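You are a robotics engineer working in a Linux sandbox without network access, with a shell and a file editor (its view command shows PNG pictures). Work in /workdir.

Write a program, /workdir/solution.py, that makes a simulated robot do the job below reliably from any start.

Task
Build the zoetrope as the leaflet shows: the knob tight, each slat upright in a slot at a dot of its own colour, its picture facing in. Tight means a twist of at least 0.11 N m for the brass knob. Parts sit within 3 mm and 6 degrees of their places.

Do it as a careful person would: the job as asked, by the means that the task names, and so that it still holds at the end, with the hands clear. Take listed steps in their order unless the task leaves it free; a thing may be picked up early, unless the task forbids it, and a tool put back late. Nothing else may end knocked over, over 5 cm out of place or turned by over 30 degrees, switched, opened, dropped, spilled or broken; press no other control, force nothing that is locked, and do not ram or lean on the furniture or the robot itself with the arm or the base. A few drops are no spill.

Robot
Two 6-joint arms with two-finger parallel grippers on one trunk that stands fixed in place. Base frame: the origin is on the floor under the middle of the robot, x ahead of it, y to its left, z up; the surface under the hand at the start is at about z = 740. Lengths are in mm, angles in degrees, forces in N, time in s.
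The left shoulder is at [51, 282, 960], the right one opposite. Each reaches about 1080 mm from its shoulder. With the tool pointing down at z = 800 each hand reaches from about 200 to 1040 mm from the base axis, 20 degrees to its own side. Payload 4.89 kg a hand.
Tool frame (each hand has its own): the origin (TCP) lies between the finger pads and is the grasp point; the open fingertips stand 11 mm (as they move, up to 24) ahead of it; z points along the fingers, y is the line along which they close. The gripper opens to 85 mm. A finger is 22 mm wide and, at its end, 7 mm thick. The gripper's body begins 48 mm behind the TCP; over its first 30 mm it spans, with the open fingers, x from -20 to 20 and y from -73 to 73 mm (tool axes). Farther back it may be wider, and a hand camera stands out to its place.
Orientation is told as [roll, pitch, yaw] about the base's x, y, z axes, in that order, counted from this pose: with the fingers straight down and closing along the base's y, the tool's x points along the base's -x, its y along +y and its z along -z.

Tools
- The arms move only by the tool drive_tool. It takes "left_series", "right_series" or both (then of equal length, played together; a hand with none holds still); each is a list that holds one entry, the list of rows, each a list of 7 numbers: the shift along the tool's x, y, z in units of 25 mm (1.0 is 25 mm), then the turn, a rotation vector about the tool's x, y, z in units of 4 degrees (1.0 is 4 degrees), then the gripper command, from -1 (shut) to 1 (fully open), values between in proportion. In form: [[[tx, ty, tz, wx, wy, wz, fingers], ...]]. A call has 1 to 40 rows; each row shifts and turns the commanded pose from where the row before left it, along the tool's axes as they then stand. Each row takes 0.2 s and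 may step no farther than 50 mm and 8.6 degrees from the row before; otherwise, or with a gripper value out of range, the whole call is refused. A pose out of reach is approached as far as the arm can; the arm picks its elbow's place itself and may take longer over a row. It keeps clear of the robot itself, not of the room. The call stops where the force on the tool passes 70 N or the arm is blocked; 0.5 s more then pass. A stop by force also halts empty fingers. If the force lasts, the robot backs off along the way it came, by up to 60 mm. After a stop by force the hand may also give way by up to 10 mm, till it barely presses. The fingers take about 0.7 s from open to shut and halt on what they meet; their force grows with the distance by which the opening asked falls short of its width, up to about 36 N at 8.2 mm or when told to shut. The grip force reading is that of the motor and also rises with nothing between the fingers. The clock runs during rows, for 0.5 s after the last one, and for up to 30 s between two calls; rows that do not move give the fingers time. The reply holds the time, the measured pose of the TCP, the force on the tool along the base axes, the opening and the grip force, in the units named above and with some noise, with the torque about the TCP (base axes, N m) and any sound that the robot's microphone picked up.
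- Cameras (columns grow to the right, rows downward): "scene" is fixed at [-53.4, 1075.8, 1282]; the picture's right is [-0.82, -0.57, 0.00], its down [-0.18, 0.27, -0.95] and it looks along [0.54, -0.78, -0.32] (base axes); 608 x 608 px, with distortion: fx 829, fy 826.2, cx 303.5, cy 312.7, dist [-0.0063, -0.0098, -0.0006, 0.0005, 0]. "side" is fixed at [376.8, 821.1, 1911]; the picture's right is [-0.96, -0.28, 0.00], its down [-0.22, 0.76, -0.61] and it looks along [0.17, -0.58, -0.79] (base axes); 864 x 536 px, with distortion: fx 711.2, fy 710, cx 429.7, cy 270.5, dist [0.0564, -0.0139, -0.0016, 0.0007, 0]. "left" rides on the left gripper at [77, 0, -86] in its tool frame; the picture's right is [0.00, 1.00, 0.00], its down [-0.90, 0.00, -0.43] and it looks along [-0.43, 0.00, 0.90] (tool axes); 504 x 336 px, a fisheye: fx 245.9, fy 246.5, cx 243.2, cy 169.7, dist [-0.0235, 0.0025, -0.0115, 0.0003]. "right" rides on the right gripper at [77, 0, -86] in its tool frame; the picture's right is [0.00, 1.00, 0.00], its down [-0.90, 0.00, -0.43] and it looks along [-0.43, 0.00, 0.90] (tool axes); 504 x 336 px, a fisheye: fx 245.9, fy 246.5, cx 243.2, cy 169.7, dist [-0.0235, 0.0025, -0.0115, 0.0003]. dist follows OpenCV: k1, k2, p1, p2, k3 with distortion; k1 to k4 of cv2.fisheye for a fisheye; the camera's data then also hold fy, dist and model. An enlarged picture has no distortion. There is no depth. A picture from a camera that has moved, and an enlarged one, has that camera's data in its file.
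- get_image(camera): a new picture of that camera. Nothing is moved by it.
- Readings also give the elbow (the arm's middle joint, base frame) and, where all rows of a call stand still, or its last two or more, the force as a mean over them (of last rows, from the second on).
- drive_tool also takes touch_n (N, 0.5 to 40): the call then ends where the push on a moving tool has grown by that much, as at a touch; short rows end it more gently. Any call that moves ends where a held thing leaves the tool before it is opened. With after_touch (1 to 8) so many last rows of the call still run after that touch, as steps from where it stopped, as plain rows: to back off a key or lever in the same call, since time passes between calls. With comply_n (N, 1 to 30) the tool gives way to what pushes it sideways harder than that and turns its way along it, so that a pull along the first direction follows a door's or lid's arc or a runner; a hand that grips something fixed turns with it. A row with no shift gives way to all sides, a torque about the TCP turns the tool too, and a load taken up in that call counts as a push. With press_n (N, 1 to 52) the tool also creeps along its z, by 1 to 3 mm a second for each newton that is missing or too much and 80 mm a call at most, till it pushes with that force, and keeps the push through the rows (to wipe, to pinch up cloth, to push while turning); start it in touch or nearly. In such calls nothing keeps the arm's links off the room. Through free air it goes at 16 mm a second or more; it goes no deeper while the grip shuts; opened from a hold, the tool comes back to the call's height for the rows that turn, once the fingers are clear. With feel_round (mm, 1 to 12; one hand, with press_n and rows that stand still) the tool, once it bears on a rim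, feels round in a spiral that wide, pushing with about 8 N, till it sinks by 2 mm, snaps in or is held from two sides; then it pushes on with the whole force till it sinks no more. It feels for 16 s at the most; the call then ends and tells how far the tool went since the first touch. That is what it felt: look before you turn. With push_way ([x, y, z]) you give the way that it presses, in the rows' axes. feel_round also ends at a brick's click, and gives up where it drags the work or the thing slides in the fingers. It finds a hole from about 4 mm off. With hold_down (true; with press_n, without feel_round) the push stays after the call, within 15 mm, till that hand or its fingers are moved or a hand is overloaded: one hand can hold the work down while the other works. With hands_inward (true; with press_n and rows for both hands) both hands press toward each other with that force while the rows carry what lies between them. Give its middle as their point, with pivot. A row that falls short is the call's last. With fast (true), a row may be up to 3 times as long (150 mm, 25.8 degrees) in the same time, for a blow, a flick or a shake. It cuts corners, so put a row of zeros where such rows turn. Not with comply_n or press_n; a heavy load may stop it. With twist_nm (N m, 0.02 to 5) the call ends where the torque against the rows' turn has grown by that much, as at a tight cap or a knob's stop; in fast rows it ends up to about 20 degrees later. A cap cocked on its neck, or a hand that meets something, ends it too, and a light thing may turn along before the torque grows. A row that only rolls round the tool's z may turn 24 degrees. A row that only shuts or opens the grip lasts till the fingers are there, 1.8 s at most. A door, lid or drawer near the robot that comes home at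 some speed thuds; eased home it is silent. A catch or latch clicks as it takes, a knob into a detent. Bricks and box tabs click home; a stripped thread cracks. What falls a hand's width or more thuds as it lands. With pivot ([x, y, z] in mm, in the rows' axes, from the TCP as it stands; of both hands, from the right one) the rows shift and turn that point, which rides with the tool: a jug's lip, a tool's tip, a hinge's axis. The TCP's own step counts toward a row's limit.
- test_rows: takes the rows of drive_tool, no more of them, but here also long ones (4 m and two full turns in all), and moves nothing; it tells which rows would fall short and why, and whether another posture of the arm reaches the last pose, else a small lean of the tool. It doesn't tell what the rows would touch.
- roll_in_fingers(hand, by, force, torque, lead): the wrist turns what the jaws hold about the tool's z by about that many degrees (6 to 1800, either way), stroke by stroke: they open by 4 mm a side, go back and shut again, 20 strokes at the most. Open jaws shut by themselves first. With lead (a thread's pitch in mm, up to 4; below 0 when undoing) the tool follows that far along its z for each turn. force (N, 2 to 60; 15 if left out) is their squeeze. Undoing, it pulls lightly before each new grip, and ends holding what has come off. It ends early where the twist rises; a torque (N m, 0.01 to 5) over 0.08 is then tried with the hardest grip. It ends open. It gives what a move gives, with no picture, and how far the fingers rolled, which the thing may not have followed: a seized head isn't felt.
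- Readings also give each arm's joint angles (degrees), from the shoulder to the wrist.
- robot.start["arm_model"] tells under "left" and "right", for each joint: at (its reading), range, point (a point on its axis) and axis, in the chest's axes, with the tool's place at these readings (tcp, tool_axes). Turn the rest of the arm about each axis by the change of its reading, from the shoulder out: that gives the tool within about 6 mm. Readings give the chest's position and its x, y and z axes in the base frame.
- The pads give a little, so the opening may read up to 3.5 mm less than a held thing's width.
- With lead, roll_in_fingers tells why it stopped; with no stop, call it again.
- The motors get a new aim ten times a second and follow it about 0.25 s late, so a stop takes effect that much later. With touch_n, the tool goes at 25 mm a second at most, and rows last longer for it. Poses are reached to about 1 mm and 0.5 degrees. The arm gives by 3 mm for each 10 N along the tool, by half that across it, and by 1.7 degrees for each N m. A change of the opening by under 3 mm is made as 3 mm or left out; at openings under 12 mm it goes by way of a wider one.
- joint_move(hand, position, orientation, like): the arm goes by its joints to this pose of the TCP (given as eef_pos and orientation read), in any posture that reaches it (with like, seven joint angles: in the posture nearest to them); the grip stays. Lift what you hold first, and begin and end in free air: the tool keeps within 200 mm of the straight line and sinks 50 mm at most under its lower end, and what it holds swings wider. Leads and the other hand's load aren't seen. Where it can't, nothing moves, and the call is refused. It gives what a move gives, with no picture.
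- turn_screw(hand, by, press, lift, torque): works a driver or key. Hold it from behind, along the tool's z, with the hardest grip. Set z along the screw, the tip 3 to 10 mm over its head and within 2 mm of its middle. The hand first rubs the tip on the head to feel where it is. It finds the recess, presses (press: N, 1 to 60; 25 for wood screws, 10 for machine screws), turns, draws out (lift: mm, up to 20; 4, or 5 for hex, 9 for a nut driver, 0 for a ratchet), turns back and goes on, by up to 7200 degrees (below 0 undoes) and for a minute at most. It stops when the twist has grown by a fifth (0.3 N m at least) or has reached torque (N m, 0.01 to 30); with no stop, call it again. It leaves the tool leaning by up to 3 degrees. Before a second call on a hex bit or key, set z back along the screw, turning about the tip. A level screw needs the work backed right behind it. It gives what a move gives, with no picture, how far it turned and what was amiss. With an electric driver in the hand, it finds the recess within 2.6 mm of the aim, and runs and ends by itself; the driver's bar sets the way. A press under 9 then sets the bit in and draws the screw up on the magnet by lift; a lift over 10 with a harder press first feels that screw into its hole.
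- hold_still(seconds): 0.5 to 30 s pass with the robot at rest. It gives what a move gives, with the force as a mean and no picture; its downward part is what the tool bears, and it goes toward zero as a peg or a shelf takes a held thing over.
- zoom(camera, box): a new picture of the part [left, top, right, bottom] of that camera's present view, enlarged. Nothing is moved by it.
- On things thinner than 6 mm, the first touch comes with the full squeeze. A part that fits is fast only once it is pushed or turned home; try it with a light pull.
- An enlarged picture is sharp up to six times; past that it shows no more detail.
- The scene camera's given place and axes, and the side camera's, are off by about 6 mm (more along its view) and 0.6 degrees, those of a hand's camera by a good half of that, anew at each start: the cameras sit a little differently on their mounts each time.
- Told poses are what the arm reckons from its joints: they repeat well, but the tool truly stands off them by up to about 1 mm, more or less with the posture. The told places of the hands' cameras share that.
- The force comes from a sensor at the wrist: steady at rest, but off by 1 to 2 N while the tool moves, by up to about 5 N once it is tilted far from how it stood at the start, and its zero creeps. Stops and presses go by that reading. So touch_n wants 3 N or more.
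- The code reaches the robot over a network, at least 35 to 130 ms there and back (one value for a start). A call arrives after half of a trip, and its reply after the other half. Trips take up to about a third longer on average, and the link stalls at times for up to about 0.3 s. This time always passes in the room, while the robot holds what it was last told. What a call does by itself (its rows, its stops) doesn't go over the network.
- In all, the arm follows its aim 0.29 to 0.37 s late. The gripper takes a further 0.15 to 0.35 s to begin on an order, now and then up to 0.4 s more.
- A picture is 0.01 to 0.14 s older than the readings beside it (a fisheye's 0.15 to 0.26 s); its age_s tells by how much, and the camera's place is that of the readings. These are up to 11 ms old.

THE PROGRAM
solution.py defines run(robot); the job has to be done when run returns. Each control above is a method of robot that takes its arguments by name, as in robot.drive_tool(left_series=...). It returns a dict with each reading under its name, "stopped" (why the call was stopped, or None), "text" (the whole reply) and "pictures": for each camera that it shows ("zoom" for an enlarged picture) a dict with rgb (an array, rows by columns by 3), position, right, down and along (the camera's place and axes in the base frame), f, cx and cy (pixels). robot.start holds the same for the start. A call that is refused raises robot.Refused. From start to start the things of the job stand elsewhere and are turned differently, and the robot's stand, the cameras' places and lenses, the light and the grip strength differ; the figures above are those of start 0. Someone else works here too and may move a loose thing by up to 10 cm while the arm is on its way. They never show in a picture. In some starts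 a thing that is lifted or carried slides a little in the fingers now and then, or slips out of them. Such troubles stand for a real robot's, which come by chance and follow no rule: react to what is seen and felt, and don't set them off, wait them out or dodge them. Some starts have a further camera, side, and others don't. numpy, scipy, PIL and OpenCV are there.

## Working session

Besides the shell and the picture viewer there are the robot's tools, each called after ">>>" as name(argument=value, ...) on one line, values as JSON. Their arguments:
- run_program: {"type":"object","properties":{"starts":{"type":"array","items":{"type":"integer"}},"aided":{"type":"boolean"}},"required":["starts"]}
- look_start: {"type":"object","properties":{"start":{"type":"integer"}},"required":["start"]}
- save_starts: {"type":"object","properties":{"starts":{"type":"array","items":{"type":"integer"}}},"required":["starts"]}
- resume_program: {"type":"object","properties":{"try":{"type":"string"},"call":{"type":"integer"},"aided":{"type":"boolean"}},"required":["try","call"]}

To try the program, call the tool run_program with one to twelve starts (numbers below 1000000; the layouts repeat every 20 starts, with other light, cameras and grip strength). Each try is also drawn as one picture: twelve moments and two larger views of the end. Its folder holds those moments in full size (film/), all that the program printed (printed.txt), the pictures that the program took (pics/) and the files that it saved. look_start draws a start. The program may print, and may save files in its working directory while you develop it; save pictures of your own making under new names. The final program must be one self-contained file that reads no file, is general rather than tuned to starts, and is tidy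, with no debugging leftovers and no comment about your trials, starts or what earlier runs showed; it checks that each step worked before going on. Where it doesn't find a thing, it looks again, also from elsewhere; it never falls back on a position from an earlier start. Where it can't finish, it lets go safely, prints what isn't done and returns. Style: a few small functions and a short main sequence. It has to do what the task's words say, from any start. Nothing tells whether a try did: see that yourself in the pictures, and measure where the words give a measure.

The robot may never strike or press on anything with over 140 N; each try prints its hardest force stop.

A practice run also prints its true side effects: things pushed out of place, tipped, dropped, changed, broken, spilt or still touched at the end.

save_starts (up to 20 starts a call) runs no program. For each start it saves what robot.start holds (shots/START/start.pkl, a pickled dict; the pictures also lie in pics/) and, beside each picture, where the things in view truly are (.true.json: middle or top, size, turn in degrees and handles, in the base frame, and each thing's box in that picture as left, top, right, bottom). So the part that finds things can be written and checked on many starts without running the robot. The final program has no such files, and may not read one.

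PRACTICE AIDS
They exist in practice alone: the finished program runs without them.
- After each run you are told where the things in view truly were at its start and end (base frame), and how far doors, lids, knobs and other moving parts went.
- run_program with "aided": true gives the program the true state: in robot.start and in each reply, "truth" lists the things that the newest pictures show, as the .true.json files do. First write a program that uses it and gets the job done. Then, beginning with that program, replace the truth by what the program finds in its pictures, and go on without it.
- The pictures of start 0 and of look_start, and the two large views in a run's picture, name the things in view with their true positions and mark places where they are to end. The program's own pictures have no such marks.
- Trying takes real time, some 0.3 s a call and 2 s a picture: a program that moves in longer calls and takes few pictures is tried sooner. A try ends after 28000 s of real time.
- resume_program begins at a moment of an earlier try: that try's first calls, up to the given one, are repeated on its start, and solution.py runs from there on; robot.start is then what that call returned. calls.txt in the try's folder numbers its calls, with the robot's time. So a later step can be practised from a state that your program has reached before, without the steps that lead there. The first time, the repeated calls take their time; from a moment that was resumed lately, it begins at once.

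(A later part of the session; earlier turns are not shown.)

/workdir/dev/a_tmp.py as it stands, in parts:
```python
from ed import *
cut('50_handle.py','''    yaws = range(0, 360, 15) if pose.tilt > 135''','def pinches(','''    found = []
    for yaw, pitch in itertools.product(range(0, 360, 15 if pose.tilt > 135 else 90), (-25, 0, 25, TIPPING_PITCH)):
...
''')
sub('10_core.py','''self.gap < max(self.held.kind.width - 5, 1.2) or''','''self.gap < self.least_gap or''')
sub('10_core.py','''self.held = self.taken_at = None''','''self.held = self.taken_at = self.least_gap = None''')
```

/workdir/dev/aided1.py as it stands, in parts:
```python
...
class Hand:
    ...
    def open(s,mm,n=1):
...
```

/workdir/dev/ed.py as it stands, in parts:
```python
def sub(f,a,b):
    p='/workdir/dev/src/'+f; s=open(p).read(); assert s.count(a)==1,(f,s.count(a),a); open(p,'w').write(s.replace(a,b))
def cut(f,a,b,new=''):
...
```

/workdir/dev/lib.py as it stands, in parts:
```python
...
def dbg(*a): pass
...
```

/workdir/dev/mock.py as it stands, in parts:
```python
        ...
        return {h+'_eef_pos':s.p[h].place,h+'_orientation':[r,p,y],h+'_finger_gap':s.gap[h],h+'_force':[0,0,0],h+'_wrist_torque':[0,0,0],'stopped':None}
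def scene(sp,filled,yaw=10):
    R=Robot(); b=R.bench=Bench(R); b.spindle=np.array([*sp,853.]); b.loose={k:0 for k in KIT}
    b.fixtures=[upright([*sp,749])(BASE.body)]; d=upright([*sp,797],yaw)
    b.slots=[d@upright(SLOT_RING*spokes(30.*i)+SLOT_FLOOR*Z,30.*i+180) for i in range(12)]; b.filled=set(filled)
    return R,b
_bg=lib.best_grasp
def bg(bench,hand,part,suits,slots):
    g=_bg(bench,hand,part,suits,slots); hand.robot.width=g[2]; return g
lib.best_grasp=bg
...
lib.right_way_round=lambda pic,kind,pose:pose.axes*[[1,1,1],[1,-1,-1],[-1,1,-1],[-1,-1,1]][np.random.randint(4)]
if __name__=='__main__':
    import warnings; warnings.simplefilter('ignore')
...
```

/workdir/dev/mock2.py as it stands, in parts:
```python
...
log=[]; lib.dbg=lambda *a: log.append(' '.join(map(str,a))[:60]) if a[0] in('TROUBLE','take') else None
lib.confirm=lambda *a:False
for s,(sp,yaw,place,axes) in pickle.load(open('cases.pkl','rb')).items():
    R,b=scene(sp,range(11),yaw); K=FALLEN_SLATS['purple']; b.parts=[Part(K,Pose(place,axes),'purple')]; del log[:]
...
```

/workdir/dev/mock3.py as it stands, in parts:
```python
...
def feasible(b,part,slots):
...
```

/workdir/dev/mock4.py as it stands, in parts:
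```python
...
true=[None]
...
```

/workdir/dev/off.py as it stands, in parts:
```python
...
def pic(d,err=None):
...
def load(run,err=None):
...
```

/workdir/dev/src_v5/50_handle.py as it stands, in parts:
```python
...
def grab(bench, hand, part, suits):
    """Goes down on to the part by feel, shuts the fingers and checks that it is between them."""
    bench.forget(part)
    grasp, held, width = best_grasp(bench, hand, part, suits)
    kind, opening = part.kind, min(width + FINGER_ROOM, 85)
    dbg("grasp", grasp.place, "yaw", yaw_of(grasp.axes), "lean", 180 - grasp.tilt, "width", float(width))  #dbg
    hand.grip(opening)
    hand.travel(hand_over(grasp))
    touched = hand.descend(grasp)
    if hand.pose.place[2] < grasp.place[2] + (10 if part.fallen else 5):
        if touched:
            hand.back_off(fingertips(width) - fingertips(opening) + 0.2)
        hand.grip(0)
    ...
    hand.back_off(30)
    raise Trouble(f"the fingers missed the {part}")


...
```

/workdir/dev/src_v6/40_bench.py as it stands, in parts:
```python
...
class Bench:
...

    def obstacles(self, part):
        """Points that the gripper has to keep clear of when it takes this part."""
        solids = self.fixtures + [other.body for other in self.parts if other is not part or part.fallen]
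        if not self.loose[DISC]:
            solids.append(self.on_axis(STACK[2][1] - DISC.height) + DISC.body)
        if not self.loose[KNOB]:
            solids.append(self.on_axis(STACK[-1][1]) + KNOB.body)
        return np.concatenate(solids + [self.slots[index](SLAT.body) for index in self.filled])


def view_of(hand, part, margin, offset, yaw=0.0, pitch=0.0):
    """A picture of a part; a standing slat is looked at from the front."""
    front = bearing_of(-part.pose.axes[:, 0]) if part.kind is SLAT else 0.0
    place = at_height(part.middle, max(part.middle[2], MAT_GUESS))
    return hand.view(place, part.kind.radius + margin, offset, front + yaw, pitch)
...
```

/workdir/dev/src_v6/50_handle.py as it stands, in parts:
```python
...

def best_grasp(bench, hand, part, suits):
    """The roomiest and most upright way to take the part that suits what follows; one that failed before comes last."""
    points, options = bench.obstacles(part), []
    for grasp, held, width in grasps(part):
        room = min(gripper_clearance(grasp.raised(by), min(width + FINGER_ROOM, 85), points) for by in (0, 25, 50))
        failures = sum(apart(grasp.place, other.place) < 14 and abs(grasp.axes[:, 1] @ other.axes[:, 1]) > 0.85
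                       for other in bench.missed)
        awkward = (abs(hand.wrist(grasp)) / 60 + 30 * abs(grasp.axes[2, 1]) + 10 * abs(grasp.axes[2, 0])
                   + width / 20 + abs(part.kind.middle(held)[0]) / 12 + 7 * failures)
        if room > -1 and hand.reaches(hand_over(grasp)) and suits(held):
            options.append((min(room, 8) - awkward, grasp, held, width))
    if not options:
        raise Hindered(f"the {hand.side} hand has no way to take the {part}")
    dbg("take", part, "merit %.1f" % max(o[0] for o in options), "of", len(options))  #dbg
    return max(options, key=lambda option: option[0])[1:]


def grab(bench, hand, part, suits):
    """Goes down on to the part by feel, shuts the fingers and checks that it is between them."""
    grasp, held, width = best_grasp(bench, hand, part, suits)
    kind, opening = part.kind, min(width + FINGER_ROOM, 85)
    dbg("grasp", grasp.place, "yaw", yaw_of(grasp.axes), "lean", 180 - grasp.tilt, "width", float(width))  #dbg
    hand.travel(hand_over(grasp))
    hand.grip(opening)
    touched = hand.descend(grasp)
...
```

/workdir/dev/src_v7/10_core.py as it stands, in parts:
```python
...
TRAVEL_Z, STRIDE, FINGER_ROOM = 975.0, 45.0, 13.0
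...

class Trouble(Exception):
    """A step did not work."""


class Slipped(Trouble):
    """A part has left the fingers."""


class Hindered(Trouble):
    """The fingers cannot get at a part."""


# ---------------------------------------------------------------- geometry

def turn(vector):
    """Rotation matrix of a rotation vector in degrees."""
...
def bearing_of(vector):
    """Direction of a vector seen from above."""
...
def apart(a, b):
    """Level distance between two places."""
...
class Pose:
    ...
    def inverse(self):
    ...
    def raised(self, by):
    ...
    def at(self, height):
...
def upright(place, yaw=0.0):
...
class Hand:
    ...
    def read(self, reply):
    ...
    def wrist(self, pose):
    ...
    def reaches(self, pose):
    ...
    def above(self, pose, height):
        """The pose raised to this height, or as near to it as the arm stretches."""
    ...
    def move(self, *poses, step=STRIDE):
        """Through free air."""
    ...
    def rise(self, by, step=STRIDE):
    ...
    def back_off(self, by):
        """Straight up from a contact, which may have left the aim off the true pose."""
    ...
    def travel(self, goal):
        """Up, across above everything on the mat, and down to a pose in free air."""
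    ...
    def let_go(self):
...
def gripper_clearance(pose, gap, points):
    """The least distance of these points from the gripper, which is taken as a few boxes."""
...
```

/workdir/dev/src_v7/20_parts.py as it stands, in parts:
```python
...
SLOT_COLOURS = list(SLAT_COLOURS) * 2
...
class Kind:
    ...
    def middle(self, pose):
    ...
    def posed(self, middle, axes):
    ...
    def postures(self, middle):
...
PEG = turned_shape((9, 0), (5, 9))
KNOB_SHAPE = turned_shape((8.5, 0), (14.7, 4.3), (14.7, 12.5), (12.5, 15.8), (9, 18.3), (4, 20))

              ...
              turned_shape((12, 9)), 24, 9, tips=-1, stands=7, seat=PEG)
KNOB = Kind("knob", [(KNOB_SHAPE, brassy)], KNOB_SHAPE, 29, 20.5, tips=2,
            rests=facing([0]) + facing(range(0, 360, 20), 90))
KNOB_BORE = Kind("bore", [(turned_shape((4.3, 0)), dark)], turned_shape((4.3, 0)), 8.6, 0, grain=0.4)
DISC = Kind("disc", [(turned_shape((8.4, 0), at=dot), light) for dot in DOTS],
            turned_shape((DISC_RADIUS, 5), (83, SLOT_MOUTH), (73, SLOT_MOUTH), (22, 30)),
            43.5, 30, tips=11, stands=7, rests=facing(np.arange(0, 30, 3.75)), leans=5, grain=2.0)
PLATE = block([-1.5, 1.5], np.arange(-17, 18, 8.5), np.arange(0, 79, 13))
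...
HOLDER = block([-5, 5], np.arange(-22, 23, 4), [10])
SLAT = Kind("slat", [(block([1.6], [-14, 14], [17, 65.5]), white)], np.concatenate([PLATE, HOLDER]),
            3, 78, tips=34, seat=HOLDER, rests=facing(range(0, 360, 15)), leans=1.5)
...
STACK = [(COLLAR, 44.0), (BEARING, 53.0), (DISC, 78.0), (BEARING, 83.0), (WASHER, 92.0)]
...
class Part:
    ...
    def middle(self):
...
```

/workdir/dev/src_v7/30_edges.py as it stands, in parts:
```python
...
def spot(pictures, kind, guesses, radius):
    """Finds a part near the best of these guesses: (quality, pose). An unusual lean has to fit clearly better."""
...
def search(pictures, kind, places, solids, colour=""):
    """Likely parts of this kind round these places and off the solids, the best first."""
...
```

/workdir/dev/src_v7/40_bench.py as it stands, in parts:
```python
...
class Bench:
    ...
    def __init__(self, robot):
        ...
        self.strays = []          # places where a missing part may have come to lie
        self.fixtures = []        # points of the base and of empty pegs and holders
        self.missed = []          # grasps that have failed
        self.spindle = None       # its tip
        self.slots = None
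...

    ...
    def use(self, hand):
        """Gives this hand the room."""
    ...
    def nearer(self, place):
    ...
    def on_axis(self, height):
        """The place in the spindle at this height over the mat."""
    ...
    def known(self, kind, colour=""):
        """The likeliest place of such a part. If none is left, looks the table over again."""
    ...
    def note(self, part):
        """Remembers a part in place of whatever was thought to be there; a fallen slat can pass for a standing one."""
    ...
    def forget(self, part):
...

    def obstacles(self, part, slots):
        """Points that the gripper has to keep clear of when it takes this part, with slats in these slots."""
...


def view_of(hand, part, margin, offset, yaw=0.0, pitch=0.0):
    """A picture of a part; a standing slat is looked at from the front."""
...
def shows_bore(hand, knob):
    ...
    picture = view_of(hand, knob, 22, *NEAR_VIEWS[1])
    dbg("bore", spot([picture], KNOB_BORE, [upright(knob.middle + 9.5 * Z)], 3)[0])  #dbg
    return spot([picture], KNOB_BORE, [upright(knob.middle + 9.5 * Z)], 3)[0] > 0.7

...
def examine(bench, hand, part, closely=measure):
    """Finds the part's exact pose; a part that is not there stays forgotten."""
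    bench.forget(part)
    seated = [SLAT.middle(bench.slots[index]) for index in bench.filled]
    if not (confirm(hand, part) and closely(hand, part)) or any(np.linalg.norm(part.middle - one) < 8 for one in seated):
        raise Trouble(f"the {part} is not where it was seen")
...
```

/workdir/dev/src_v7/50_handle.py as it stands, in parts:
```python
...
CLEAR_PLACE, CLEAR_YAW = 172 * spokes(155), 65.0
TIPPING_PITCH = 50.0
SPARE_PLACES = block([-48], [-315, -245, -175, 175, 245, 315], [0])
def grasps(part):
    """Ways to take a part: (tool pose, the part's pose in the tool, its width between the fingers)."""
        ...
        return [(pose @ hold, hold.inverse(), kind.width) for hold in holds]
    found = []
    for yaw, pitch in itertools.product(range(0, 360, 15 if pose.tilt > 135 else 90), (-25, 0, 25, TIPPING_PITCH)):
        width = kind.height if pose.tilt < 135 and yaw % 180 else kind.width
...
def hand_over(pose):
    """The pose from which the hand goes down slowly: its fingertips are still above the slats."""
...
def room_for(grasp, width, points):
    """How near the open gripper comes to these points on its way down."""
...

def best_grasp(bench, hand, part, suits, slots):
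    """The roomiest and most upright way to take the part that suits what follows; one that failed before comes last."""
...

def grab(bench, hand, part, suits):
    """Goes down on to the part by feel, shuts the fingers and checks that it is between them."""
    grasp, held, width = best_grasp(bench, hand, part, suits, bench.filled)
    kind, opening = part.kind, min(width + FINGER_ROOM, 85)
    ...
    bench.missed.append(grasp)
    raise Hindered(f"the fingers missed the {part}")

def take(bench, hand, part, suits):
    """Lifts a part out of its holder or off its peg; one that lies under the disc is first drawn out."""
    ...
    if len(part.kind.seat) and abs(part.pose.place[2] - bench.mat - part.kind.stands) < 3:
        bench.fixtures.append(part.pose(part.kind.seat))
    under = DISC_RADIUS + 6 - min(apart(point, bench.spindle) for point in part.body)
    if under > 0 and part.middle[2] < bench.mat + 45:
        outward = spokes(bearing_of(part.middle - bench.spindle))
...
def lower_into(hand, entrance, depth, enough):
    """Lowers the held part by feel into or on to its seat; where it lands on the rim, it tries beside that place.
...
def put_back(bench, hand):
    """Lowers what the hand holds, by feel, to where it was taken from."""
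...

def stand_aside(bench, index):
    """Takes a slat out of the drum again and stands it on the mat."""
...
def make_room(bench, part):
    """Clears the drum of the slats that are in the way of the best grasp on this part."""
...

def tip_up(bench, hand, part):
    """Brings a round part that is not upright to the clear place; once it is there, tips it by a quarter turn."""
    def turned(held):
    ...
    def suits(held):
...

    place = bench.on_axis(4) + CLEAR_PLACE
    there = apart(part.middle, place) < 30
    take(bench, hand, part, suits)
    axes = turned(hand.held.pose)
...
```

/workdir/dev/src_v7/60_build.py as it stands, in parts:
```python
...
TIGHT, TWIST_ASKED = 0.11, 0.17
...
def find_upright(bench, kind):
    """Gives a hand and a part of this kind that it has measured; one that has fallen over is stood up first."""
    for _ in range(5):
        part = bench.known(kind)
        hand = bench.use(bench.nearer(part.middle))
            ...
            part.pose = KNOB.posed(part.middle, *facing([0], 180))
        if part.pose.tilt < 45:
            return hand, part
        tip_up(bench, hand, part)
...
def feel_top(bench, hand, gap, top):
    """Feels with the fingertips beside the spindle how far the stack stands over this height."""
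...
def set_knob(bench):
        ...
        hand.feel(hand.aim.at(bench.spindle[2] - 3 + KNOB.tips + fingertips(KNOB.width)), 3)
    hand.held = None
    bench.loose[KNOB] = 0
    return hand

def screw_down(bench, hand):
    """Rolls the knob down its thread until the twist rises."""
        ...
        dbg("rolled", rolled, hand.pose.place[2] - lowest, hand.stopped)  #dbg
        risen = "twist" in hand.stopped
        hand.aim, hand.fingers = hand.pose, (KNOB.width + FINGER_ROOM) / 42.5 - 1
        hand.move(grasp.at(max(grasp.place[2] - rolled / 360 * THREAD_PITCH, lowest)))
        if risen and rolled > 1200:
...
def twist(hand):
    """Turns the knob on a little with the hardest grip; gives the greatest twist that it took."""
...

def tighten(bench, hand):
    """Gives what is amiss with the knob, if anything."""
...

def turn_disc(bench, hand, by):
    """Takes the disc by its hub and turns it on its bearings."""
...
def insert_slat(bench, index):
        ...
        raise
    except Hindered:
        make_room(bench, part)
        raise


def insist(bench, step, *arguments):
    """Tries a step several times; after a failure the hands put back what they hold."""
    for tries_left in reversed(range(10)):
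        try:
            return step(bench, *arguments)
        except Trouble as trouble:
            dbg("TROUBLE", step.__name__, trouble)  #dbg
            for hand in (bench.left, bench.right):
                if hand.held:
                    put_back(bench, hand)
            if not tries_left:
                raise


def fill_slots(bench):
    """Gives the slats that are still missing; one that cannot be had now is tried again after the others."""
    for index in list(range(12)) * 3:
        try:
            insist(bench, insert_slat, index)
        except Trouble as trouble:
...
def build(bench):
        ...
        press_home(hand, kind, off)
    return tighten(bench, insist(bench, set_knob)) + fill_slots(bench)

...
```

```bash
cd /workdir/dev; cat > /tmp/e.py <<'E'
import sys; sys.path.insert(0,'/workdir/dev')
from ed import *
sub('10_core.py','''class Trouble(Exception):
    """A step did not work."""
''','''class Trouble(Exception):
    """A step did not work; standing slats may have been in the way."""

    def __init__(self, what, in_the_way=()):
        super().__init__(what)
        self.in_the_way = in_the_way
''')
cut('10_core.py','class Hindered','# ---------------------------------------------------------------- geometry')
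sub('20_parts.py','(14.7, 4.3), (14.7, 12.5), (12.5, 15.8), (9, 18.3), (4, 20))','(14.9, 4.3), (14.9, 12.5), (12.8, 15.4), (9, 16.9), (3, 18))')
sub('20_parts.py','KNOB_SHAPE, 29, 20.5, tips=2','KNOB_SHAPE, 29, 18.5, tips=2')
sub('40_bench.py','''        self.fixtures = []        # points of the base and of empty pegs and holders
''','''        self.fixtures = []        # points of the base and of empty pegs and holders
        self.holders = []         # the poses of the holders that slats were taken from
''')
cut('40_bench.py','    def obstacles(self','def view_of','''    def obstacles(self, part):
        """What the gripper has to keep clear of when it takes this part: (points, standing slats near by)."""
        others = [other for other in self.parts if other is not part or part.fallen]
        solids = self.fixtures + [other.pose(HOLDER) if other.kind is SLAT else other.body for other in others]
        if not self.loose[DISC]:
            solids.append(self.on_axis(STACK[2][1] - DISC.height) + DISC.body)
        if not self.loose[KNOB]:
            solids.append(self.on_axis(STACK[-1][1]) + KNOB.body)
        others += [Part(SLAT, self.slots[index], SLOT_COLOURS[index]) for index in self.filled]
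        slats = [other for other in others if other.kind is SLAT and other.pose is not part.pose]
        return np.concatenate(solids), [slat for slat in slats if apart(slat.middle, part.middle) < 150]


''')
sub('40_bench.py','''    dbg("bore", spot([picture], KNOB_BORE, [upright(knob.middle + 9.5 * Z)], 3)[0])  #dbg
    return spot([picture], KNOB_BORE, [upright(knob.middle + 9.5 * Z)], 3)[0] > 0.7''','''    dbg("bore", spot([picture], KNOB_BORE, [upright(knob.middle + 8 * Z)], 3)[0])  #dbg
    return spot([picture], KNOB_BORE, [upright(knob.middle + 8 * Z)], 3)[0] > 0.7''')
sub('50_handle.py','''    found = []
    for yaw, pitch in itertools.product(range(0, 360, 15 if pose.tilt > 135 else 90), (-25, 0, 25, TIPPING_PITCH)):''','''    found, yaws = [], range(0, 360, 15 if pose.tilt > 135 else 180 if kind is KNOB else 90)
    for yaw, pitch in itertools.product(yaws, (-25, 0, 25, TIPPING_PITCH)):''')
cut('50_handle.py','def best_grasp','def grab','''def best_grasp(bench, hand, part, suits):
    """The roomiest and most upright way to take the part that suits what follows; one that failed before comes last."""
    (points, slats), options = bench.obstacles(part), []
    for grasp, held, width in grasps(part):
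        rooms = {slat: min(room_for(grasp, width, slat.pose(PLATE)), gripper_clearance(grasp, width, slat.pose(PLATE)))
                 for slat in slats}
        in_the_way = [slat for slat in slats if rooms[slat] < -1]
        room = min(8, room_for(grasp, width, points), *(rooms[slat] for slat in slats if slat not in in_the_way))
        failures = sum(apart(grasp.place, other.place) < 14 and abs(grasp.axes[:, 1] @ other.axes[:, 1]) > 0.85
                       for other in bench.missed)
        awkward = (abs(hand.wrist(grasp)) / 60 + 30 * abs(grasp.axes[2, 1]) + 10 * abs(grasp.axes[2, 0]) + width / 20
                   + abs(part.kind.middle(held)[0]) / 12 + 7 * failures + 12 * len(in_the_way))
        if room > -3 and hand.reaches(hand_over(grasp)) and suits(held):
            options.append((min(room, 4 * room) - awkward, in_the_way, grasp, held, width))
    if not options:
        raise Trouble(f"the {hand.side} hand has no way to take the {part}")
    dbg("take", part, "merit %.1f" % max(o[0] for o in options), "of", len(options))  #dbg
    _, in_the_way, *best = max(options, key=lambda option: option[0])
    if in_the_way:
        raise Trouble(f"the {in_the_way[0]} is in the way of the {part}", in_the_way)
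    return best


''')
sub('50_handle.py','best_grasp(bench, hand, part, suits, bench.filled)','best_grasp(bench, hand, part, suits)')
sub('50_handle.py','''            bench.forget(part)
            note_held''','''            bench.forget(part)
            bench.strays = []
            note_held''')
sub('50_handle.py','raise Hindered(f"the fingers missed','raise Trouble(f"the fingers missed')
sub('50_handle.py','''        bench.fixtures.append(part.pose(part.kind.seat))
''','''        bench.fixtures.append(part.pose(part.kind.seat))
        bench.holders += [upright(part.pose.place, bearing_of(part.pose.axes[:, 0]))] * (part.kind is SLAT)
''')
cut('50_handle.py','def stand_aside','def tip_up','''def stand_aside(bench, slat):
    """Moves a slat that is in the way to an empty holder or, where there is none, to a spare place on the mat."""
    def serves(stand, held):
        return hand.reaches(hand_over(stand @ held.inverse()))

    hand = bench.use(bench.nearer(slat.middle))
    stands = sorted(bench.holders, key=lambda holder: apart(holder.place, hand.shoulder))
    stands += sorted(map(upright, bench.on_axis(0) + SPARE_PLACES), key=lambda spare: apart(spare.place, slat.middle))
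    stands = [stand for stand in stands if any(serves(stand, held) for _, held, _ in grasps(slat))
              and all(np.linalg.norm(other.body - stand.place, axis=1).min() > 38 for other in bench.parts)]
    if not stands:
        raise Trouble(f"there is no room on the mat for the {slat}")
    if slat in bench.parts:
        examine(bench, hand, slat)
    take(bench, hand, slat, lambda held: serves(stands[0], held))
    bench.filled = {index for index in bench.filled if bench.slots[index] is not slat.pose}
    entrance = (stands[0] @ hand.held.pose.inverse()).raised(HOLDER[0, 2])
    hand.travel(hand.above(entrance, TRAVEL_Z))
    lower_into(hand, entrance, 18, 5.5)
    hand.let_go()
    hand.rise(50, step=8)
    bench.note(Part(SLAT, stands[0], slat.colour))


''')
sub('50_handle.py','''    """Brings a round part that is not upright to the clear place; once it is there, tips it by a quarter turn."""''','''    """Brings a round part that does not stand squarely to the clear place; once there, tips it by a quarter turn."""''')
sub('50_handle.py','''    place = bench.on_axis(4) + CLEAR_PLACE
    there = apart(part.middle, place) < 30
''','''    place, there = bench.on_axis(4) + CLEAR_PLACE, in_the_clear(bench, part)
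''')
sub('50_handle.py','def tip_up','''def in_the_clear(bench, part):
    return apart(part.middle, bench.spindle + CLEAR_PLACE) < 30


def tip_up''')
sub('60_build.py','''    for _ in range(5):
        part = bench.known(kind)''','''    for _ in range(6):
        part = bench.known(kind)''')
sub('60_build.py','''        if part.pose.tilt < 45:
            return hand, part''','''        perched = kind is KNOB and (abs(part.pose.place[2] - bench.mat) > 1.8 or part.pose.tilt > 8)
        if part.pose.tilt < 45 and (in_the_clear(bench, part) or not perched):
            return hand, part''')
sub('60_build.py','''    hand.held = None
    bench.loose[KNOB] = 0
''','''    hand.held = None
''')
sub('60_build.py','''        risen = "twist" in hand.stopped
''','''        risen, gone = "twist" in hand.stopped, "nothing" in hand.stopped
''')
sub('60_build.py','''        hand.move(grasp.at(max(grasp''','''        if gone:
            raise Trouble("the knob has come off the spindle")
        hand.move(grasp.at(max(grasp''')
cut('60_build.py','def tighten','def turn_disc','''def fit_knob(bench):
    """Gives what is amiss with the knob, if anything."""
    hand = set_knob(bench)
    screw_down(bench, hand)
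    tight = any(twist(hand) > TIGHT + 0.04 for _ in range(4))
    off = feel_top(bench, hand, 0, STACK[-1][1] + KNOB.height)
    hand.back_off(20)
    if off < -3:
        raise Trouble("the knob has come off the spindle")
    bench.loose[KNOB] = 0
    return [] if tight and off < 2.5 else ["the knob is not screwed down tight"]


''')
sub('60_build.py','''    except Hindered:
        make_room(bench, part)
        raise
''','')
cut('60_build.py','def insist','def fill_slots','''def insist(bench, step, *arguments):
    """Tries a step several times; after a failure the hands put back what they hold and make room."""
    in_the_way = []
    for tries_left in reversed(range(10)):
        try:
            for slat in in_the_way:
                stand_aside(bench, slat)
            return step(bench, *arguments)
        except Trouble as trouble:
            dbg("TROUBLE", step.__name__, trouble)  #dbg
            in_the_way = trouble.in_the_way
            for hand in (bench.left, bench.right):
                if hand.held:
                    put_back(bench, hand)
            if not tries_left:
                raise


''')
sub('60_build.py','tighten(bench, insist(bench, set_knob))','insist(bench, fit_knob)')
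E
python /tmp/e.py && python build.py && cat > /tmp/b.py <<'E'
import sys,glob; sys.path.insert(0,'/workdir/dev')
from off import *
S=pickle.load(open('knobs.pkl','rb'))
for run,i,ds,pose in S:
    P=[pic(d) for d in ds]; pose=Pose(*pose)
    q,p=spot(P,KNOB,KNOB.postures(KNOB.middle(pose)),20)
    print(run,i,'%.2f foot %.1f'%(q,p.place[2]-749),np.round(p.axes[:,2],1),'bore %.2f'%spot(P[1:],KNOB_BORE,[upright(KNOB.middle(p)+8*Z)],3)[0] if p.tilt<45 else '',end=' ;\n' if q<0.9 else ' ; ')
E
python /tmp/b.py
```

```text
26 94 0.97 foot 0.1 [0. 0. 1.] bore 0.18 ; 26 111 0.96 foot 0.4 [0. 0. 1.] bore 0.16 ; 26 116 0.61 foot -3.1 [0. 0. 1.] bore 0.26 ;
33 160 0.97 foot -0.6 [0. 0. 1.] bore 0.25 ; 33 177 0.97 foot -0.5 [0. 0. 1.] bore 0.19 ; 39 86 0.96 foot -0.4 [0. 0. 1.] bore 0.25 ; 39 105 0.81 foot 13.5 [-0.8 -0.6  0. ]  ;
39 113 0.75 foot 13.6 [-0.4 -0.9  0. ]  ;
39 120 0.99 foot -0.3 [0. 0. 1.] bore 0.47 ; 40 70 0.96 foot -0.2 [0. 0. 1.] bore 0.23 ; 40 89 0.93 foot 14.1 [-1.  -0.1  0. ]  ; 40 98 0.89 foot 14.1 [-1.  -0.1  0. ]  ;
40 108 0.84 foot 14.3 [-1.  -0.1  0. ]  ;
40 114 0.80 foot 14.5 [-1.  -0.1  0. ]  ;
40 143 0.88 foot 14.0 [-1.  -0.1  0. ]  ;
40 149 0.89 foot 14.3 [-1.  -0.1  0. ]  ;
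44 86 0.89 foot 0.2 [0. 0. 1.] bore 0.16 ;
44 103 0.93 foot -0.1 [0. 0. 1.] bore 0.23 ; 52 88 0.96 foot -0.5 [0. 0. 1.] bore 0.14 ; 52 105 0.59 foot -3.8 [0. 0. 1.] bore 0.66 ;
54 70 0.97 foot -0.4 [0. 0. 1.] bore 0.23 ; 54 87 0.97 foot 0.5 [0. 0. 1.] bore 0.97 ; 54 92 0.98 foot 0.4 [0. 0. 1.] bore 1.00 ; 54 99 0.87 foot 14.0 [0.4 0.9 0. ]  ;
54 105 0.97 foot -0.5 [0. 0. 1.] bore 0.19 ; 54 142 0.98 foot 0.2 [0. 0. 1.] bore 0.18 ; 57 113 0.96 foot -0.2 [0. 0. 1.] bore 0.26 ; 57 130 0.97 foot 1.6 [0. 0. 1.] bore 1.00 ; 57 135 0.98 foot 1.3 [0. 0. 1.] bore 0.97 ; 57 142 0.76 foot 14.3 [0.4 0.9 0. ]  ;
57 183 0.81 foot 14.4 [0.4 0.9 0. ]  ;
57 189 0.97 foot -0.3 [0. 0. 1.] bore 0.25 ; 71 111 0.96 foot 0.6 [0. 0. 1.] bore 0.00 ; 71 128 0.97 foot 1.3 [0. 0. 1.] bore 1.00 ; 71 133 0.97 foot 1.3 [0. 0. 1.] bore 1.00 ; 71 140 0.83 foot 14.5 [0.4 0.9 0. ]  ;
71 145 0.97 foot 0.1 [0. 0. 1.] bore 0.22 ; 76 104 0.96 foot 0.2 [0. 0. 1.] bore 0.00 ; 76 121 0.96 foot 0.9 [0. 0. 1.] bore 1.00 ; 76 126 0.97 foot 1.2 [0. 0. 1.] bore 0.95 ; 76 133 0.82 foot 13.4 [0.4 0.9 0. ]  ;
76 139 0.91 foot -0.5 [0. 0. 1.] bore 0.24 ; 
```

```bash
cd /workdir/dev; cat mock3.py mock4.py; sed -i 's/def bg(bench,hand,part,suits,slots):/def bg(bench,hand,part,suits):/; s/g=_bg(bench,hand,part,suits,slots)/g=_bg(bench,hand,part,suits)/' mock.py; python - <<'E'
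s=open('mock.py').read()
s=s.replace("b.filled=set(filled)\n","b.filled=set(filled)\n    b.holders=[upright([sp[0]+x,sp[1]+y,749],180) for x,y in HOLD[:len(b.filled)+1]]\n")
s=s.replace("def scene(","HOLD=[(25,155),(-115,-152),(115,221),(25,287),(-115,-284),(115,353),(25,221),(-115,-218),(115,155),(25,353),(-115,-350),(115,287)]\ndef scene(")
s=s.replace("if __name__","lib.confirm=lambda *a:False\nif __name__")
open('mock.py','w').write(s)
E
time python mock.py 2>&1 | cut -c1-200 | tail -26; python mock2.py 2>&1 | cut -c1-200
```

```text
from mock import *
import warnings; warnings.simplefilter('ignore')
lib.dbg=lambda *a:None
rng=np.random.default_rng(0); K=FALLEN_SLATS['purple']
def kit(b,n):
    P=[(x,y) for x in (25,115) for y in (155,221,287,353)]+[(-115,y) for y in (-152,-218,-284,-350)]
    idx=rng.permutation(12)
    for k,i in enumerate(idx):
        pose=upright(b.on_axis(0)+[*P[i],0],180)
        if k<n: b.parts.append(Part(SLAT,pose,'red'))
        else: b.fixtures.append(pose(HOLDER))
    for y in (210,272,332): b.fixtures.append(b.on_axis(0)+[-115,y,0]+PEG)
def feasible(b,part,slots):
    try: lib._bg=None; _bg(b,b.nearer(part.middle),part,lambda h:True,slots); return True
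    except Hindered: return False
from mock import _bg
res={}
for name in sys.argv[1:]:
    bad=[];n=0;nb=0
    while n<60:
        sp=(rng.uniform(590,790),rng.uniform(-110,40)); f=rng.integers(0,12); R,b=scene(sp,range(f),rng.uniform(0,360)); kit(b,11-f)
        a=rng.uniform(0,360)
        if name=='drum': mid=rng.uniform(39,46)*spokes(a)+[0,0,54]; axes=facing([a+90+rng.uniform(-10,10)],90)[0]
        elif name=='near': mid=rng.uniform(95,150)*spokes(a)+[0,0,1.5]; axes=facing([rng.uniform(0,180)],90)[0]
        elif name=='edge': mid=rng.uniform(95,200)*spokes(a)+[0,0,17]; axes=facing([rng.uniform(0,180)],90,90)[0]
        else: mid=np.array([rng.uniform(-40,170),rng.uniform(120,380),1.5]); axes=facing([rng.uniform(0,180)],90)[0]
        part=Part(K,K.posed(b.on_axis(0)+mid,axes),'purple')
        O=np.concatenate([o.body for o in b.parts]+b.fixtures)
        if name!='drum':
            loc=part.pose.inverse()(O*[1,1,0]+[0,0,part.middle[2]])
            if name=='edge': hit=(abs(loc[:,0])<4)&(abs(loc[:,2]-39)<41)
            else: hit=(abs(loc[:,1])<18)&(abs(loc[:,2]-39)<40)
            if hit.any(): continue
        elif max(apart(c,b.spindle) for c in part.pose(CORNERS))>75 or min(apart(c,b.spindle) for c in part.body)<21.5: continue
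        n+=1; b.parts.append(part)
        if not feasible(b,part,b.filled):
            nb+=1
            if not feasible(b,part,()): bad.append((np.round(sp[0]),np.round(mid[:2]),round(bearing_of(axes[:,2])),11-f))
    print(name,'blocked',nb,'hopeless',len(bad),'of',n); [print('   ',*x) for x in bad[:12]]
from mock import *
import warnings; warnings.simplefilter('ignore')
rng=np.random.default_rng(1)
log=[]; lib.dbg=lambda *a: log.append(a) if a[0] in('TROUBLE','take') else None
true=[None]
def ex(bench,hand,part):
    bench.forget(part); part.pose=true[0] if true[0].tilt<135 else KNOB.posed(KNOB.middle(true[0]),np.eye(3)); bench.note(part)
lib.examine=ex; lib.find_spindle=lambda *a:None
lib.shows_bore=lambda hand,knob:true[0].tilt>135
_sd=lib.set_down
def sd(hand,goal,drop):
    true[0]=goal@hand.held.pose; t=true[0].tilt; true[0]=true[0].raised((14.75 if 45<t<135 else 10.25)+749-KNOB.middle(true[0])[2]); _sd(hand,goal,drop); log.append(('tilt %.0f'%t,))
lib.set_down=sd
bad=0
for n in range(60):
    sp=(rng.choice([590,640,740,790]),rng.choice([-110,-60,40])); R,b=scene(sp,[]); b.loose[KNOB]=1
    for x,y in [(x,y) for x in (25,115) for y in (155,221,287,353)]+[(-115,y) for y in (-152,-218,-284,-350)]: b.parts.append(Part(SLAT,upright(b.on_axis(0)+[x,y,0],180),'red'))
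    for y in (210,272,332): b.fixtures.append(b.on_axis(0)+[-115,y,0]+PEG)
    while True:
        mid=np.array([rng.uniform(-130,60),rng.uniform(-20,320),0]); r=np.hypot(*mid[:2])
        if (38<r<57 or r>100) and min(apart(b.on_axis(0)+mid,p) for p in np.concatenate([o.body for o in b.parts]+b.fixtures[1:]))>16: break
    side=n%2; mid[2]=(53 if r<60 else 0)+(14.75 if side else 10.25)
    true[0]=KNOB.posed(b.on_axis(0)+mid,facing([rng.uniform(0,360)],90 if side else 180)[0]); b.parts.append(Part(KNOB,true[0])); del log[:]; yaw=bearing_of(true[0].axes[:,2])
    try: find_upright(b,KNOB); res='ok'
    except Trouble as t: res='FAIL '+str(t)
    if res!='ok' or R.worst[1]>812 or R.worst[0]<200 or n<6: print(sp,mid.round(),'side %.0f'%yaw if side else 'inv',res,'stretch %.0f-%.0f wrist %.0f'%tuple(R.worst),[l[0] for l in log if 'tilt' in l[0]])
(590, -60) across ring ok filled 12 stretch 267-707 wrist 101 [' -3.7 of 6', ' 1.3 of 2', ' 7.5 of 2']
(590, -60) across ring 6 ok filled 11 stretch 267-631 wrist 128 [' -3.9 of 6', ' 1.3 of 2', ' 7.5 of 2']
(590, -60) inside ok filled 10 stretch 267-658 wrist 84 [' -31.8 of ', 'T', ' 6.1 of 2', ' 6.7 of 2', ' -7.8 of 2', ' 1.6 of 2', ' 7.5 of 2']
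(590, -60) mat ok filled 12 stretch 267-631 wrist 101 [' 4.0 of 14', ' 1.3 of 2', ' 7.5 of 2']
(590, -60) edge ok filled 12 stretch 267-631 wrist 84 [' 5.9 of 14', ' 1.6 of 2', ' 7.5 of 2']
(590, -60) standing ok filled 12 stretch 267-631 wrist 128 [' 4.5 of 94', ' 1.6 of 2', ' 7.5 of 2']
(640, 40) across ring ok filled 12 stretch 226-809 wrist 89 [' -3.1 of 3', ' 1.5 of 2', ' 7.6 of 1']
(640, 40) across ring 6 ok filled 11 stretch 226-720 wrist 134 [' -3.1 of 3', ' 1.5 of 2', ' 7.6 of 1']
(640, 40) inside ok filled 10 stretch 226-720 wrist 134 [' -31.6 of ', 'T', ' 6.8 of 2', ' 5.9 of 2', ' -7.6 of 2', ' 1.5 of 2', ' 7.6 of 1']
(640, 40) mat ok filled 12 stretch 226-720 wrist 134 [' 4.2 of 14', ' 1.5 of 2', ' 7.6 of 1']
(640, 40) edge ok filled 12 stretch 226-720 wrist 89 [' 6.0 of 14', ' 1.5 of 2', ' 7.6 of 1']
(640, 40) standing ok filled 12 stretch 226-720 wrist 134 [' 4.3 of 94', ' 1.4 of 2', ' 7.6 of 1']
(740, -110) across ring ok filled 12 stretch 414-810 wrist 121 [' -3.6 of 6', ' 1.5 of 2', ' 7.4 of 2']
(740, -110) across ring 6 ok filled 11 stretch 408-740 wrist 97 [' -3.7 of 6', ' 1.4 of 2', ' 7.4 of 2']
(740, -110) inside ok filled 10 stretch 414-757 wrist 121 [' -31.9 of ', 'T', ' 6.3 of 2', ' 6.5 of 2', ' -7.9 of 2', ' 1.5 of 2', ' 7.4 of 2']
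(740, -110) mat ok filled 12 stretch 414-749 wrist 121 [' 4.0 of 13', ' 1.5 of 2', ' 7.4 of 2']
(740, -110) edge ok filled 12 stretch 414-740 wrist 121 [' 5.8 of 14', ' 1.4 of 2', ' 7.4 of 2']
(740, -110) standing ok filled 12 stretch 411-740 wrist 87 [' 4.6 of 72', ' 1.5 of 2', ' 7.4 of 2']
(790, 40) across ring ok filled 10 stretch 370-795 wrist 98 [' -26.3 of ', 'T', ' 6.8 of 2', ' 7.2 of 1', ' -2.3 of 1', ' 1.6 of 2', ' 7.5 of 1']
(790, 40) across ring 6 ok filled 11 stretch 370-795 wrist 101 [' -3.1 of 3', ' 1.3 of 2', ' 7.5 of 1']
(790, 40) inside ok filled 10 stretch 370-795 wrist 161 [' -31.6 of ', 'T', ' 6.8 of 2', ' 5.9 of 2', ' -7.6 of 2', ' 1.3 of 2', ' 5.2 of 1']
(790, 40) mat ok filled 12 stretch 370-795 wrist 161 [' 4.2 of 13', ' 1.3 of 2', ' 5.2 of 1']
(790, 40) edge ok filled 12 stretch 370-795 wrist 83 [' 6.0 of 13', ' 1.6 of 2', ' 7.5 of 1']
(790, 40) standing ok filled 12 stretch 370-795 wrist 161 [' 4.4 of 94', ' 1.3 of 2', ' 5.2 of 1']
61 ok filled 12 stretch 305-725 wrist 139 [' -0.6 of 3', ' 1.4 of 2', ' 7.5 of 2']
65 ok filled 12 stretch 394-811 wrist 87 [' -5.3 of 4', ' 1.5 of 2', ' 7.5 of 2']
69 ok filled 11 stretch 267-635 wrist 107 [' -22.3 of ', 'T', ' 6.3 of 2', ' -10.3 of ', ' 1.6 of 2', ' 7.5 of 2']
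70 ok filled 10 stretch 381-810 wrist 158 [' -27.3 of ', 'T', ' 6.0 of 2', ' 6.2 of 2', ' -3.3 of 1', ' 1.4 of 2', ' 7.4 of 2']
68 ok filled 8 stretch 264-701 wrist 97 [' -53.2 of ', 'T', ' 7.0 of 2', ' 7.3 of 1', ' 6.1 of 2', ' 6.0 of 2', ' -5.2 of 6', ' 1.4 of 2', ' 7.6 of 2']
real	0m29.228s
user	0m28.271s
sys	0m0.108s
```

```bash
cd /workdir/dev; python - <<'E'
s=open('mock3.py').read()
a=s.index('def feasible'); b=s.index('from mock import _bg')
s=s[:a]+'''def feasible(b,part,slots):
    try: _bg(b,b.nearer(part.middle),part,lambda h:True); return True
    except Trouble as t: return not slots and bool(t.in_the_way)
'''+s[b:]
s=s.replace("feasible(b,part,b.filled)","feasible(b,part,1)").replace("rng.uniform(-10,10)],90)","rng.uniform(-20,20)],90)")
open('mock3.py','w').write(s)
s=open('mock4.py').read()
s=s.replace("true[0]=KNOB.posed(b.on","K=KNOB; true[0]=KNOB.posed(b.on").replace("14.75 if","14.9 if").replace("10.25","9.25").replace("try: find_upright(b,KNOB)","try: insist(b,find_upright,KNOB)").replace("rng.uniform(-130,60)","rng.uniform(-130,110)").replace("bench.forget(part); part.pose=true[0]","bench.forget(part); part.pose=part.pose if part.kind is SLAT else true[0]").replace("if res!='ok' or","if res!='ok' or any(l[0]=='TROUBLE' for l in log) or").replace("[l[0] for l in log if 'tilt' in l[0]]","[l[0] if 'tilt' in l[0] else str(l[2])[:28] for l in log if l[0]!='take']")
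s=s.replace("part.pose=part.pose if part.kind is SLAT else true[0] if true[0].tilt<135 else","part.pose=part.pose if part.kind is SLAT else true[0] if true[0].tilt<135 else")
open('mock4.py','w').write(s)
E
(python mock3.py drum near holders edge > /tmp/m3.txt 2>&1 &) ; python mock4.py 2>&1 | cut -c1-220; sleep 20; cat /tmp/m3.txt
```

```text
(np.int64(640), np.int64(-60)) [98. 29.  9.] inv ok stretch 427-811 wrist 97 ['tilt 180', 'tilt 90', 'tilt 0']
(np.int64(590), np.int64(-110)) [-28. 261.  15.] side 147 ok stretch 245-590 wrist 145 ['tilt 90', 'tilt 0']
(np.int64(740), np.int64(-60)) [-123.  236.    9.] inv ok stretch 429-758 wrist 92 ['tilt 180', 'tilt 90', 'tilt 0']
(np.int64(790), np.int64(-110)) [59. 83. 15.] side 163 FAIL the right hand has no way to take the knob stretch 429-565 wrist 39 ['the right hand has no way to', 'the right hand has no way to', 'the right hand has no way 
(np.int64(790), np.int64(-110)) [-67. 235.   9.] inv ok stretch 426-811 wrist 93 ['tilt 180', 'tilt 90', 'tilt 0']
(np.int64(640), np.int64(-60)) [ 56. 188.  15.] side -30 ok stretch 429-641 wrist 107 ['the red slat is in the way o', 'tilt 90', 'tilt 0']
(np.int64(640), np.int64(-60)) [ 75. 182.  15.] side 94 ok stretch 429-704 wrist 107 ['the red slat is in the way o', 'the red slat is in the way o', 'tilt 90', 'tilt 0']
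(np.int64(590), np.int64(-110)) [ 67. 212.  15.] side -77 ok stretch 269-692 wrist 113 ['the red slat is in the way o', 'tilt 90', 'tilt 0']
(np.int64(740), np.int64(-110)) [101.  31.  15.] side 174 FAIL the right hand has no way to take the knob stretch 429-565 wrist 39 ['the right hand has no way to', 'the right hand has no way to', 'the right hand has no w
(np.int64(640), np.int64(40)) [ 91. 261.  15.] side -41 ok stretch 410-642 wrist 98 ['the red slat is in the way o', 'tilt 90', 'tilt 0']
(np.int64(740), np.int64(-110)) [ 56. 249.  15.] side -87 FAIL the red slat is in the way of the knob stretch 429-765 wrist 97 ['the red slat is in the way o', 'the red slat is in the way o', 'the red slat is in the way 
(np.int64(640), np.int64(40)) [ 56. 160.  15.] side -140 ok stretch 429-593 wrist 97 ['the red slat is in the way o', 'tilt 90', 'tilt 0']
(np.int64(640), np.int64(40)) [ 61. 208.  15.] side -56 ok stretch 400-645 wrist 127 ['the red slat is in the way o', 'tilt 90', 'tilt 0']
(np.int64(590), np.int64(-110)) [-67.  78.  15.] side 35 FAIL the right hand has no way to take the knob stretch 429-565 wrist 39 ['the right hand has no way to', 'the right hand has no way to', 'the right hand has no wa
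(np.int64(740), np.int64(-60)) [ 64. 248.  15.] side -30 ok stretch 429-715 wrist 99 ['the red slat is in the way o', 'tilt 90', 'tilt 0']
(np.int64(740), np.int64(-60)) [  5. 191.  15.] side 90 ok stretch 429-778 wrist 105 ['the red slat is in the way o', 'the red slat is in the way o', 'tilt 90', 'tilt 0']
```

```bash
cd /workdir/dev; cat > /tmp/e.py <<'E'
import sys; sys.path.insert(0,'/workdir/dev')
from ed import *
sub('50_handle.py','''    found, yaws = [], range(0, 360, 15 if pose.tilt > 135 else 180 if kind is KNOB else 90)
    for yaw, pitch in itertools.product(yaws, (-25, 0, 25, TIPPING_PITCH)):''','''    found = []
    for yaw, pitch in itertools.product(range(0, 360, 15 if pose.tilt > 135 else 90), (-25, 0, 25, TIPPING_PITCH)):''')
sub('50_handle.py','''+ 7 * failures + 12 * len(in_the_way))''','''+ 7 * failures + 12 * len(in_the_way)
                   + 6 * (part.kind is KNOB and width < KNOB.width))''')
sub('50_handle.py','''    stands += sorted(map(upright, bench.on_axis(0) + SPARE_PLACES), key=lambda spare: apart(spare.place, slat.middle))
''','''    stands += [upright(place) for place in sorted(bench.on_axis(0) + SPARE_PLACES,
                                                  key=lambda place: abs(apart(place, slat.middle) - 170))]
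''')
E
python /tmp/e.py; python build.py; python mock4.py 2>&1 | cut -c1-200; sleep 5; cat /tmp/m3.txt
```

```text
(np.int64(640), np.int64(-60)) [98. 29.  9.] inv ok stretch 427-811 wrist 97 ['tilt 180', 'tilt 90', 'tilt 0']
(np.int64(590), np.int64(-110)) [-28. 261.  15.] side 147 ok stretch 245-590 wrist 145 ['tilt 90', 'tilt 0']
(np.int64(740), np.int64(-60)) [-123.  236.    9.] inv ok stretch 429-758 wrist 92 ['tilt 180', 'tilt 90', 'tilt 0']
(np.int64(790), np.int64(-110)) [59. 83. 15.] side 163 FAIL the right hand has no way to take the knob stretch 429-565 wrist 39 ['the right hand has no way to', 'the right hand has no way to', 'the ri
(np.int64(790), np.int64(-110)) [-67. 235.   9.] inv ok stretch 426-811 wrist 93 ['tilt 180', 'tilt 90', 'tilt 0']
(np.int64(640), np.int64(-60)) [ 56. 188.  15.] side -30 ok stretch 429-641 wrist 97 ['the red slat is in the way o', 'tilt 90', 'tilt 0']
(np.int64(740), np.int64(-110)) [101.  31.  15.] side 174 FAIL the right hand has no way to take the knob stretch 429-565 wrist 39 ['the right hand has no way to', 'the right hand has no way to', 'the
(np.int64(640), np.int64(40)) [ 91. 261.  15.] side -41 ok stretch 410-642 wrist 90 ['the red slat is in the way o', 'tilt 90', 'tilt 0']
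(np.int64(640), np.int64(40)) [ 56. 160.  15.] side -140 ok stretch 410-615 wrist 92 ['the red slat is in the way o', 'tilt 90', 'tilt 0']
(np.int64(640), np.int64(40)) [ 61. 208.  15.] side -56 ok stretch 410-607 wrist 92 ['the red slat is in the way o', 'tilt 90', 'tilt 0']
(np.int64(740), np.int64(-60)) [ 64. 248.  15.] side -30 ok stretch 429-715 wrist 93 ['the red slat is in the way o', 'tilt 90', 'tilt 0']
```

```bash
cd /workdir/dev; sleep 45; cat /tmp/m3.txt; pgrep -af mock3
```

```text
(no output)
```

```bash
cd /workdir/runs; cat 0{17,18,19,20,21,22,23,24}_*/debug.txt | grep TROUBLE | cut -d' ' -f3- | sed 's/\(red\|orange\|yellow\|green\|blue\|purple\) //g; s/\[.*//' | sort | uniq -c | sort -rn | head -30; ls -d 0{17,18,19,20,21,22,23,24}_* | wc -l; cat /tmp/m3.txt
```

```text
    155 insert_slat the fallen slat is not where it was seen
    144 insert_slat the slat is not where it was seen
     83 insert_slat the slat slipped out of the fingers
     31 insert_slat the right hand has no way to take the fallen slat
     27 insert_slat the fingers missed the fallen slat
     26 insert_slat the left hand has no way to take the fallen slat
     22 insert_slat the left hand has no way to take the slat
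     20 thread the collar is not where it was seen
     17 set_knob the knob is not where it was seen
     16 set_knob the knob is not on the spindle
     16 insert_slat the fingers missed the slat
     12 insert_slat the slat did not go into its place
     10 thread the collar is not on the spindle
     10 insert_slat the fallen slat slipped out of the fingers
      9 thread the washer is not on the spindle
      9 thread the left hand has no way to take the collar
      8 thread the bearing is not where it was seen
      8 thread the bearing is not on the spindle
      7 set_knob the knob did not go into its place
      7 insert_slat the slat does not stand in its slot
      6 insert_slat the left hand cannot look at 
      4 set_knob the fingers missed the knob
      4 get_bearings the right hand did not get to 
      3 thread the fingers missed the collar
      3 insert_slat the slat did not go into its slot
      3 insert_slat the right hand has no way to take the slat
      3 insert_slat drive_tool was refused: row 6 steps farther than a row can; nothing moved
      2 thread the left hand cannot look at 
      2 thread the collar slipped out of the fingers
      2 insert_slat the left hand did not get to 
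57
drum blocked 43 hopeless 1 of 60
    787.0 [ 35. -21.] 75 5
near blocked 1 hopeless 0 of 60
holders blocked 1 hopeless 0 of 60
edge blocked 2 hopeless 1 of 60
    782.0 [149.  47.] 45 9
```

```bash
cd /workdir/runs; for r in 0{17,18,19,20,21,22,23,24}_*; do awk -v r=$r '/INJECT|slipped|not on the spindle|did not stay|does not stand/{exit} /TROUBLE/{printf "%s %s|", r, substr($0,1,70); n++} END{if(n)print ""}' $r/debug.txt; done | cut -c1-200; for r in 0{20,21,22,23,24}_*; do python - "$r" <<'E'
import sys,re,numpy as np
t=open(sys.argv[1]+'/debug.txt').read(); s=t[t.index('survey'):]; out=[]
for k in ('collar','knob','washer'):
    a=re.search(r'\n     %s \[(.*?)\]'%k,s); b=re.search(r'measure %s \[(.*?)\]'%k,s)
    if a and b:
        d=np.linalg.norm((np.array(a[1].split(),float)-np.array(b[1].split(),float))[:2])
        if d>12: out.append('%s %.0f'%(k,d))
if out: print(sys.argv[1],out,end='; ')
E
done
```

```text
017_start21 769.8 TROUBLE insert_slat the orange slat did not go into its slot|
017_start29 1220.4 TROUBLE insert_slat the blue slat did not go into its slot|
017_start32 166.6 TROUBLE get_bearings the right hand did not get to [ 932. -323. |017_start32 335.3 TROUBLE get_bearings the right hand did not get to [ 932. -323. |017_start32 503.3 TROUBLE get_bear
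017_start36 215.0 TROUBLE thread the collar did not go on to the spindle|
017_start38 1213.2 TROUBLE insert_slat the green slat did not go into its slot|
020_start45 1087.7 TROUBLE insert_slat the purple slat is not where it was seen|
020_start47 266.0 TROUBLE thread the bearing is not where it was seen|
020_start50 349.2 TROUBLE thread the fingers missed the disc|
020_start53 201.2 TROUBLE thread the fingers missed the collar|020_start53 279.8 TROUBLE thread the left hand cannot look at [1016.  -35.  758.]|
020_start55 200.8 TROUBLE thread the fingers missed the collar|020_start55 282.4 TROUBLE thread the collar is not where it was seen|020_start55 310.1 TROUBLE thread the collar is not where it was seen
021_start24 189.5 TROUBLE thread the left hand cannot look at [959. -83. 758.]|
022_start24 204.2 TROUBLE thread the collar is not where it was seen|
023_start64 201.7 TROUBLE thread the collar is not where it was seen|
023_start68 573.4 TROUBLE set_knob the fingers missed the knob|023_start68 592.4 TROUBLE set_knob the knob is not where it was seen|
024_start44 199.0 TROUBLE thread the collar is not where it was seen|
022_start24 ['collar 574']; 022_start56 ['collar 17']; 023_start64 ['collar 610']; 024_start44 ['collar 586']; 024_start76 ['collar 14']; 
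```

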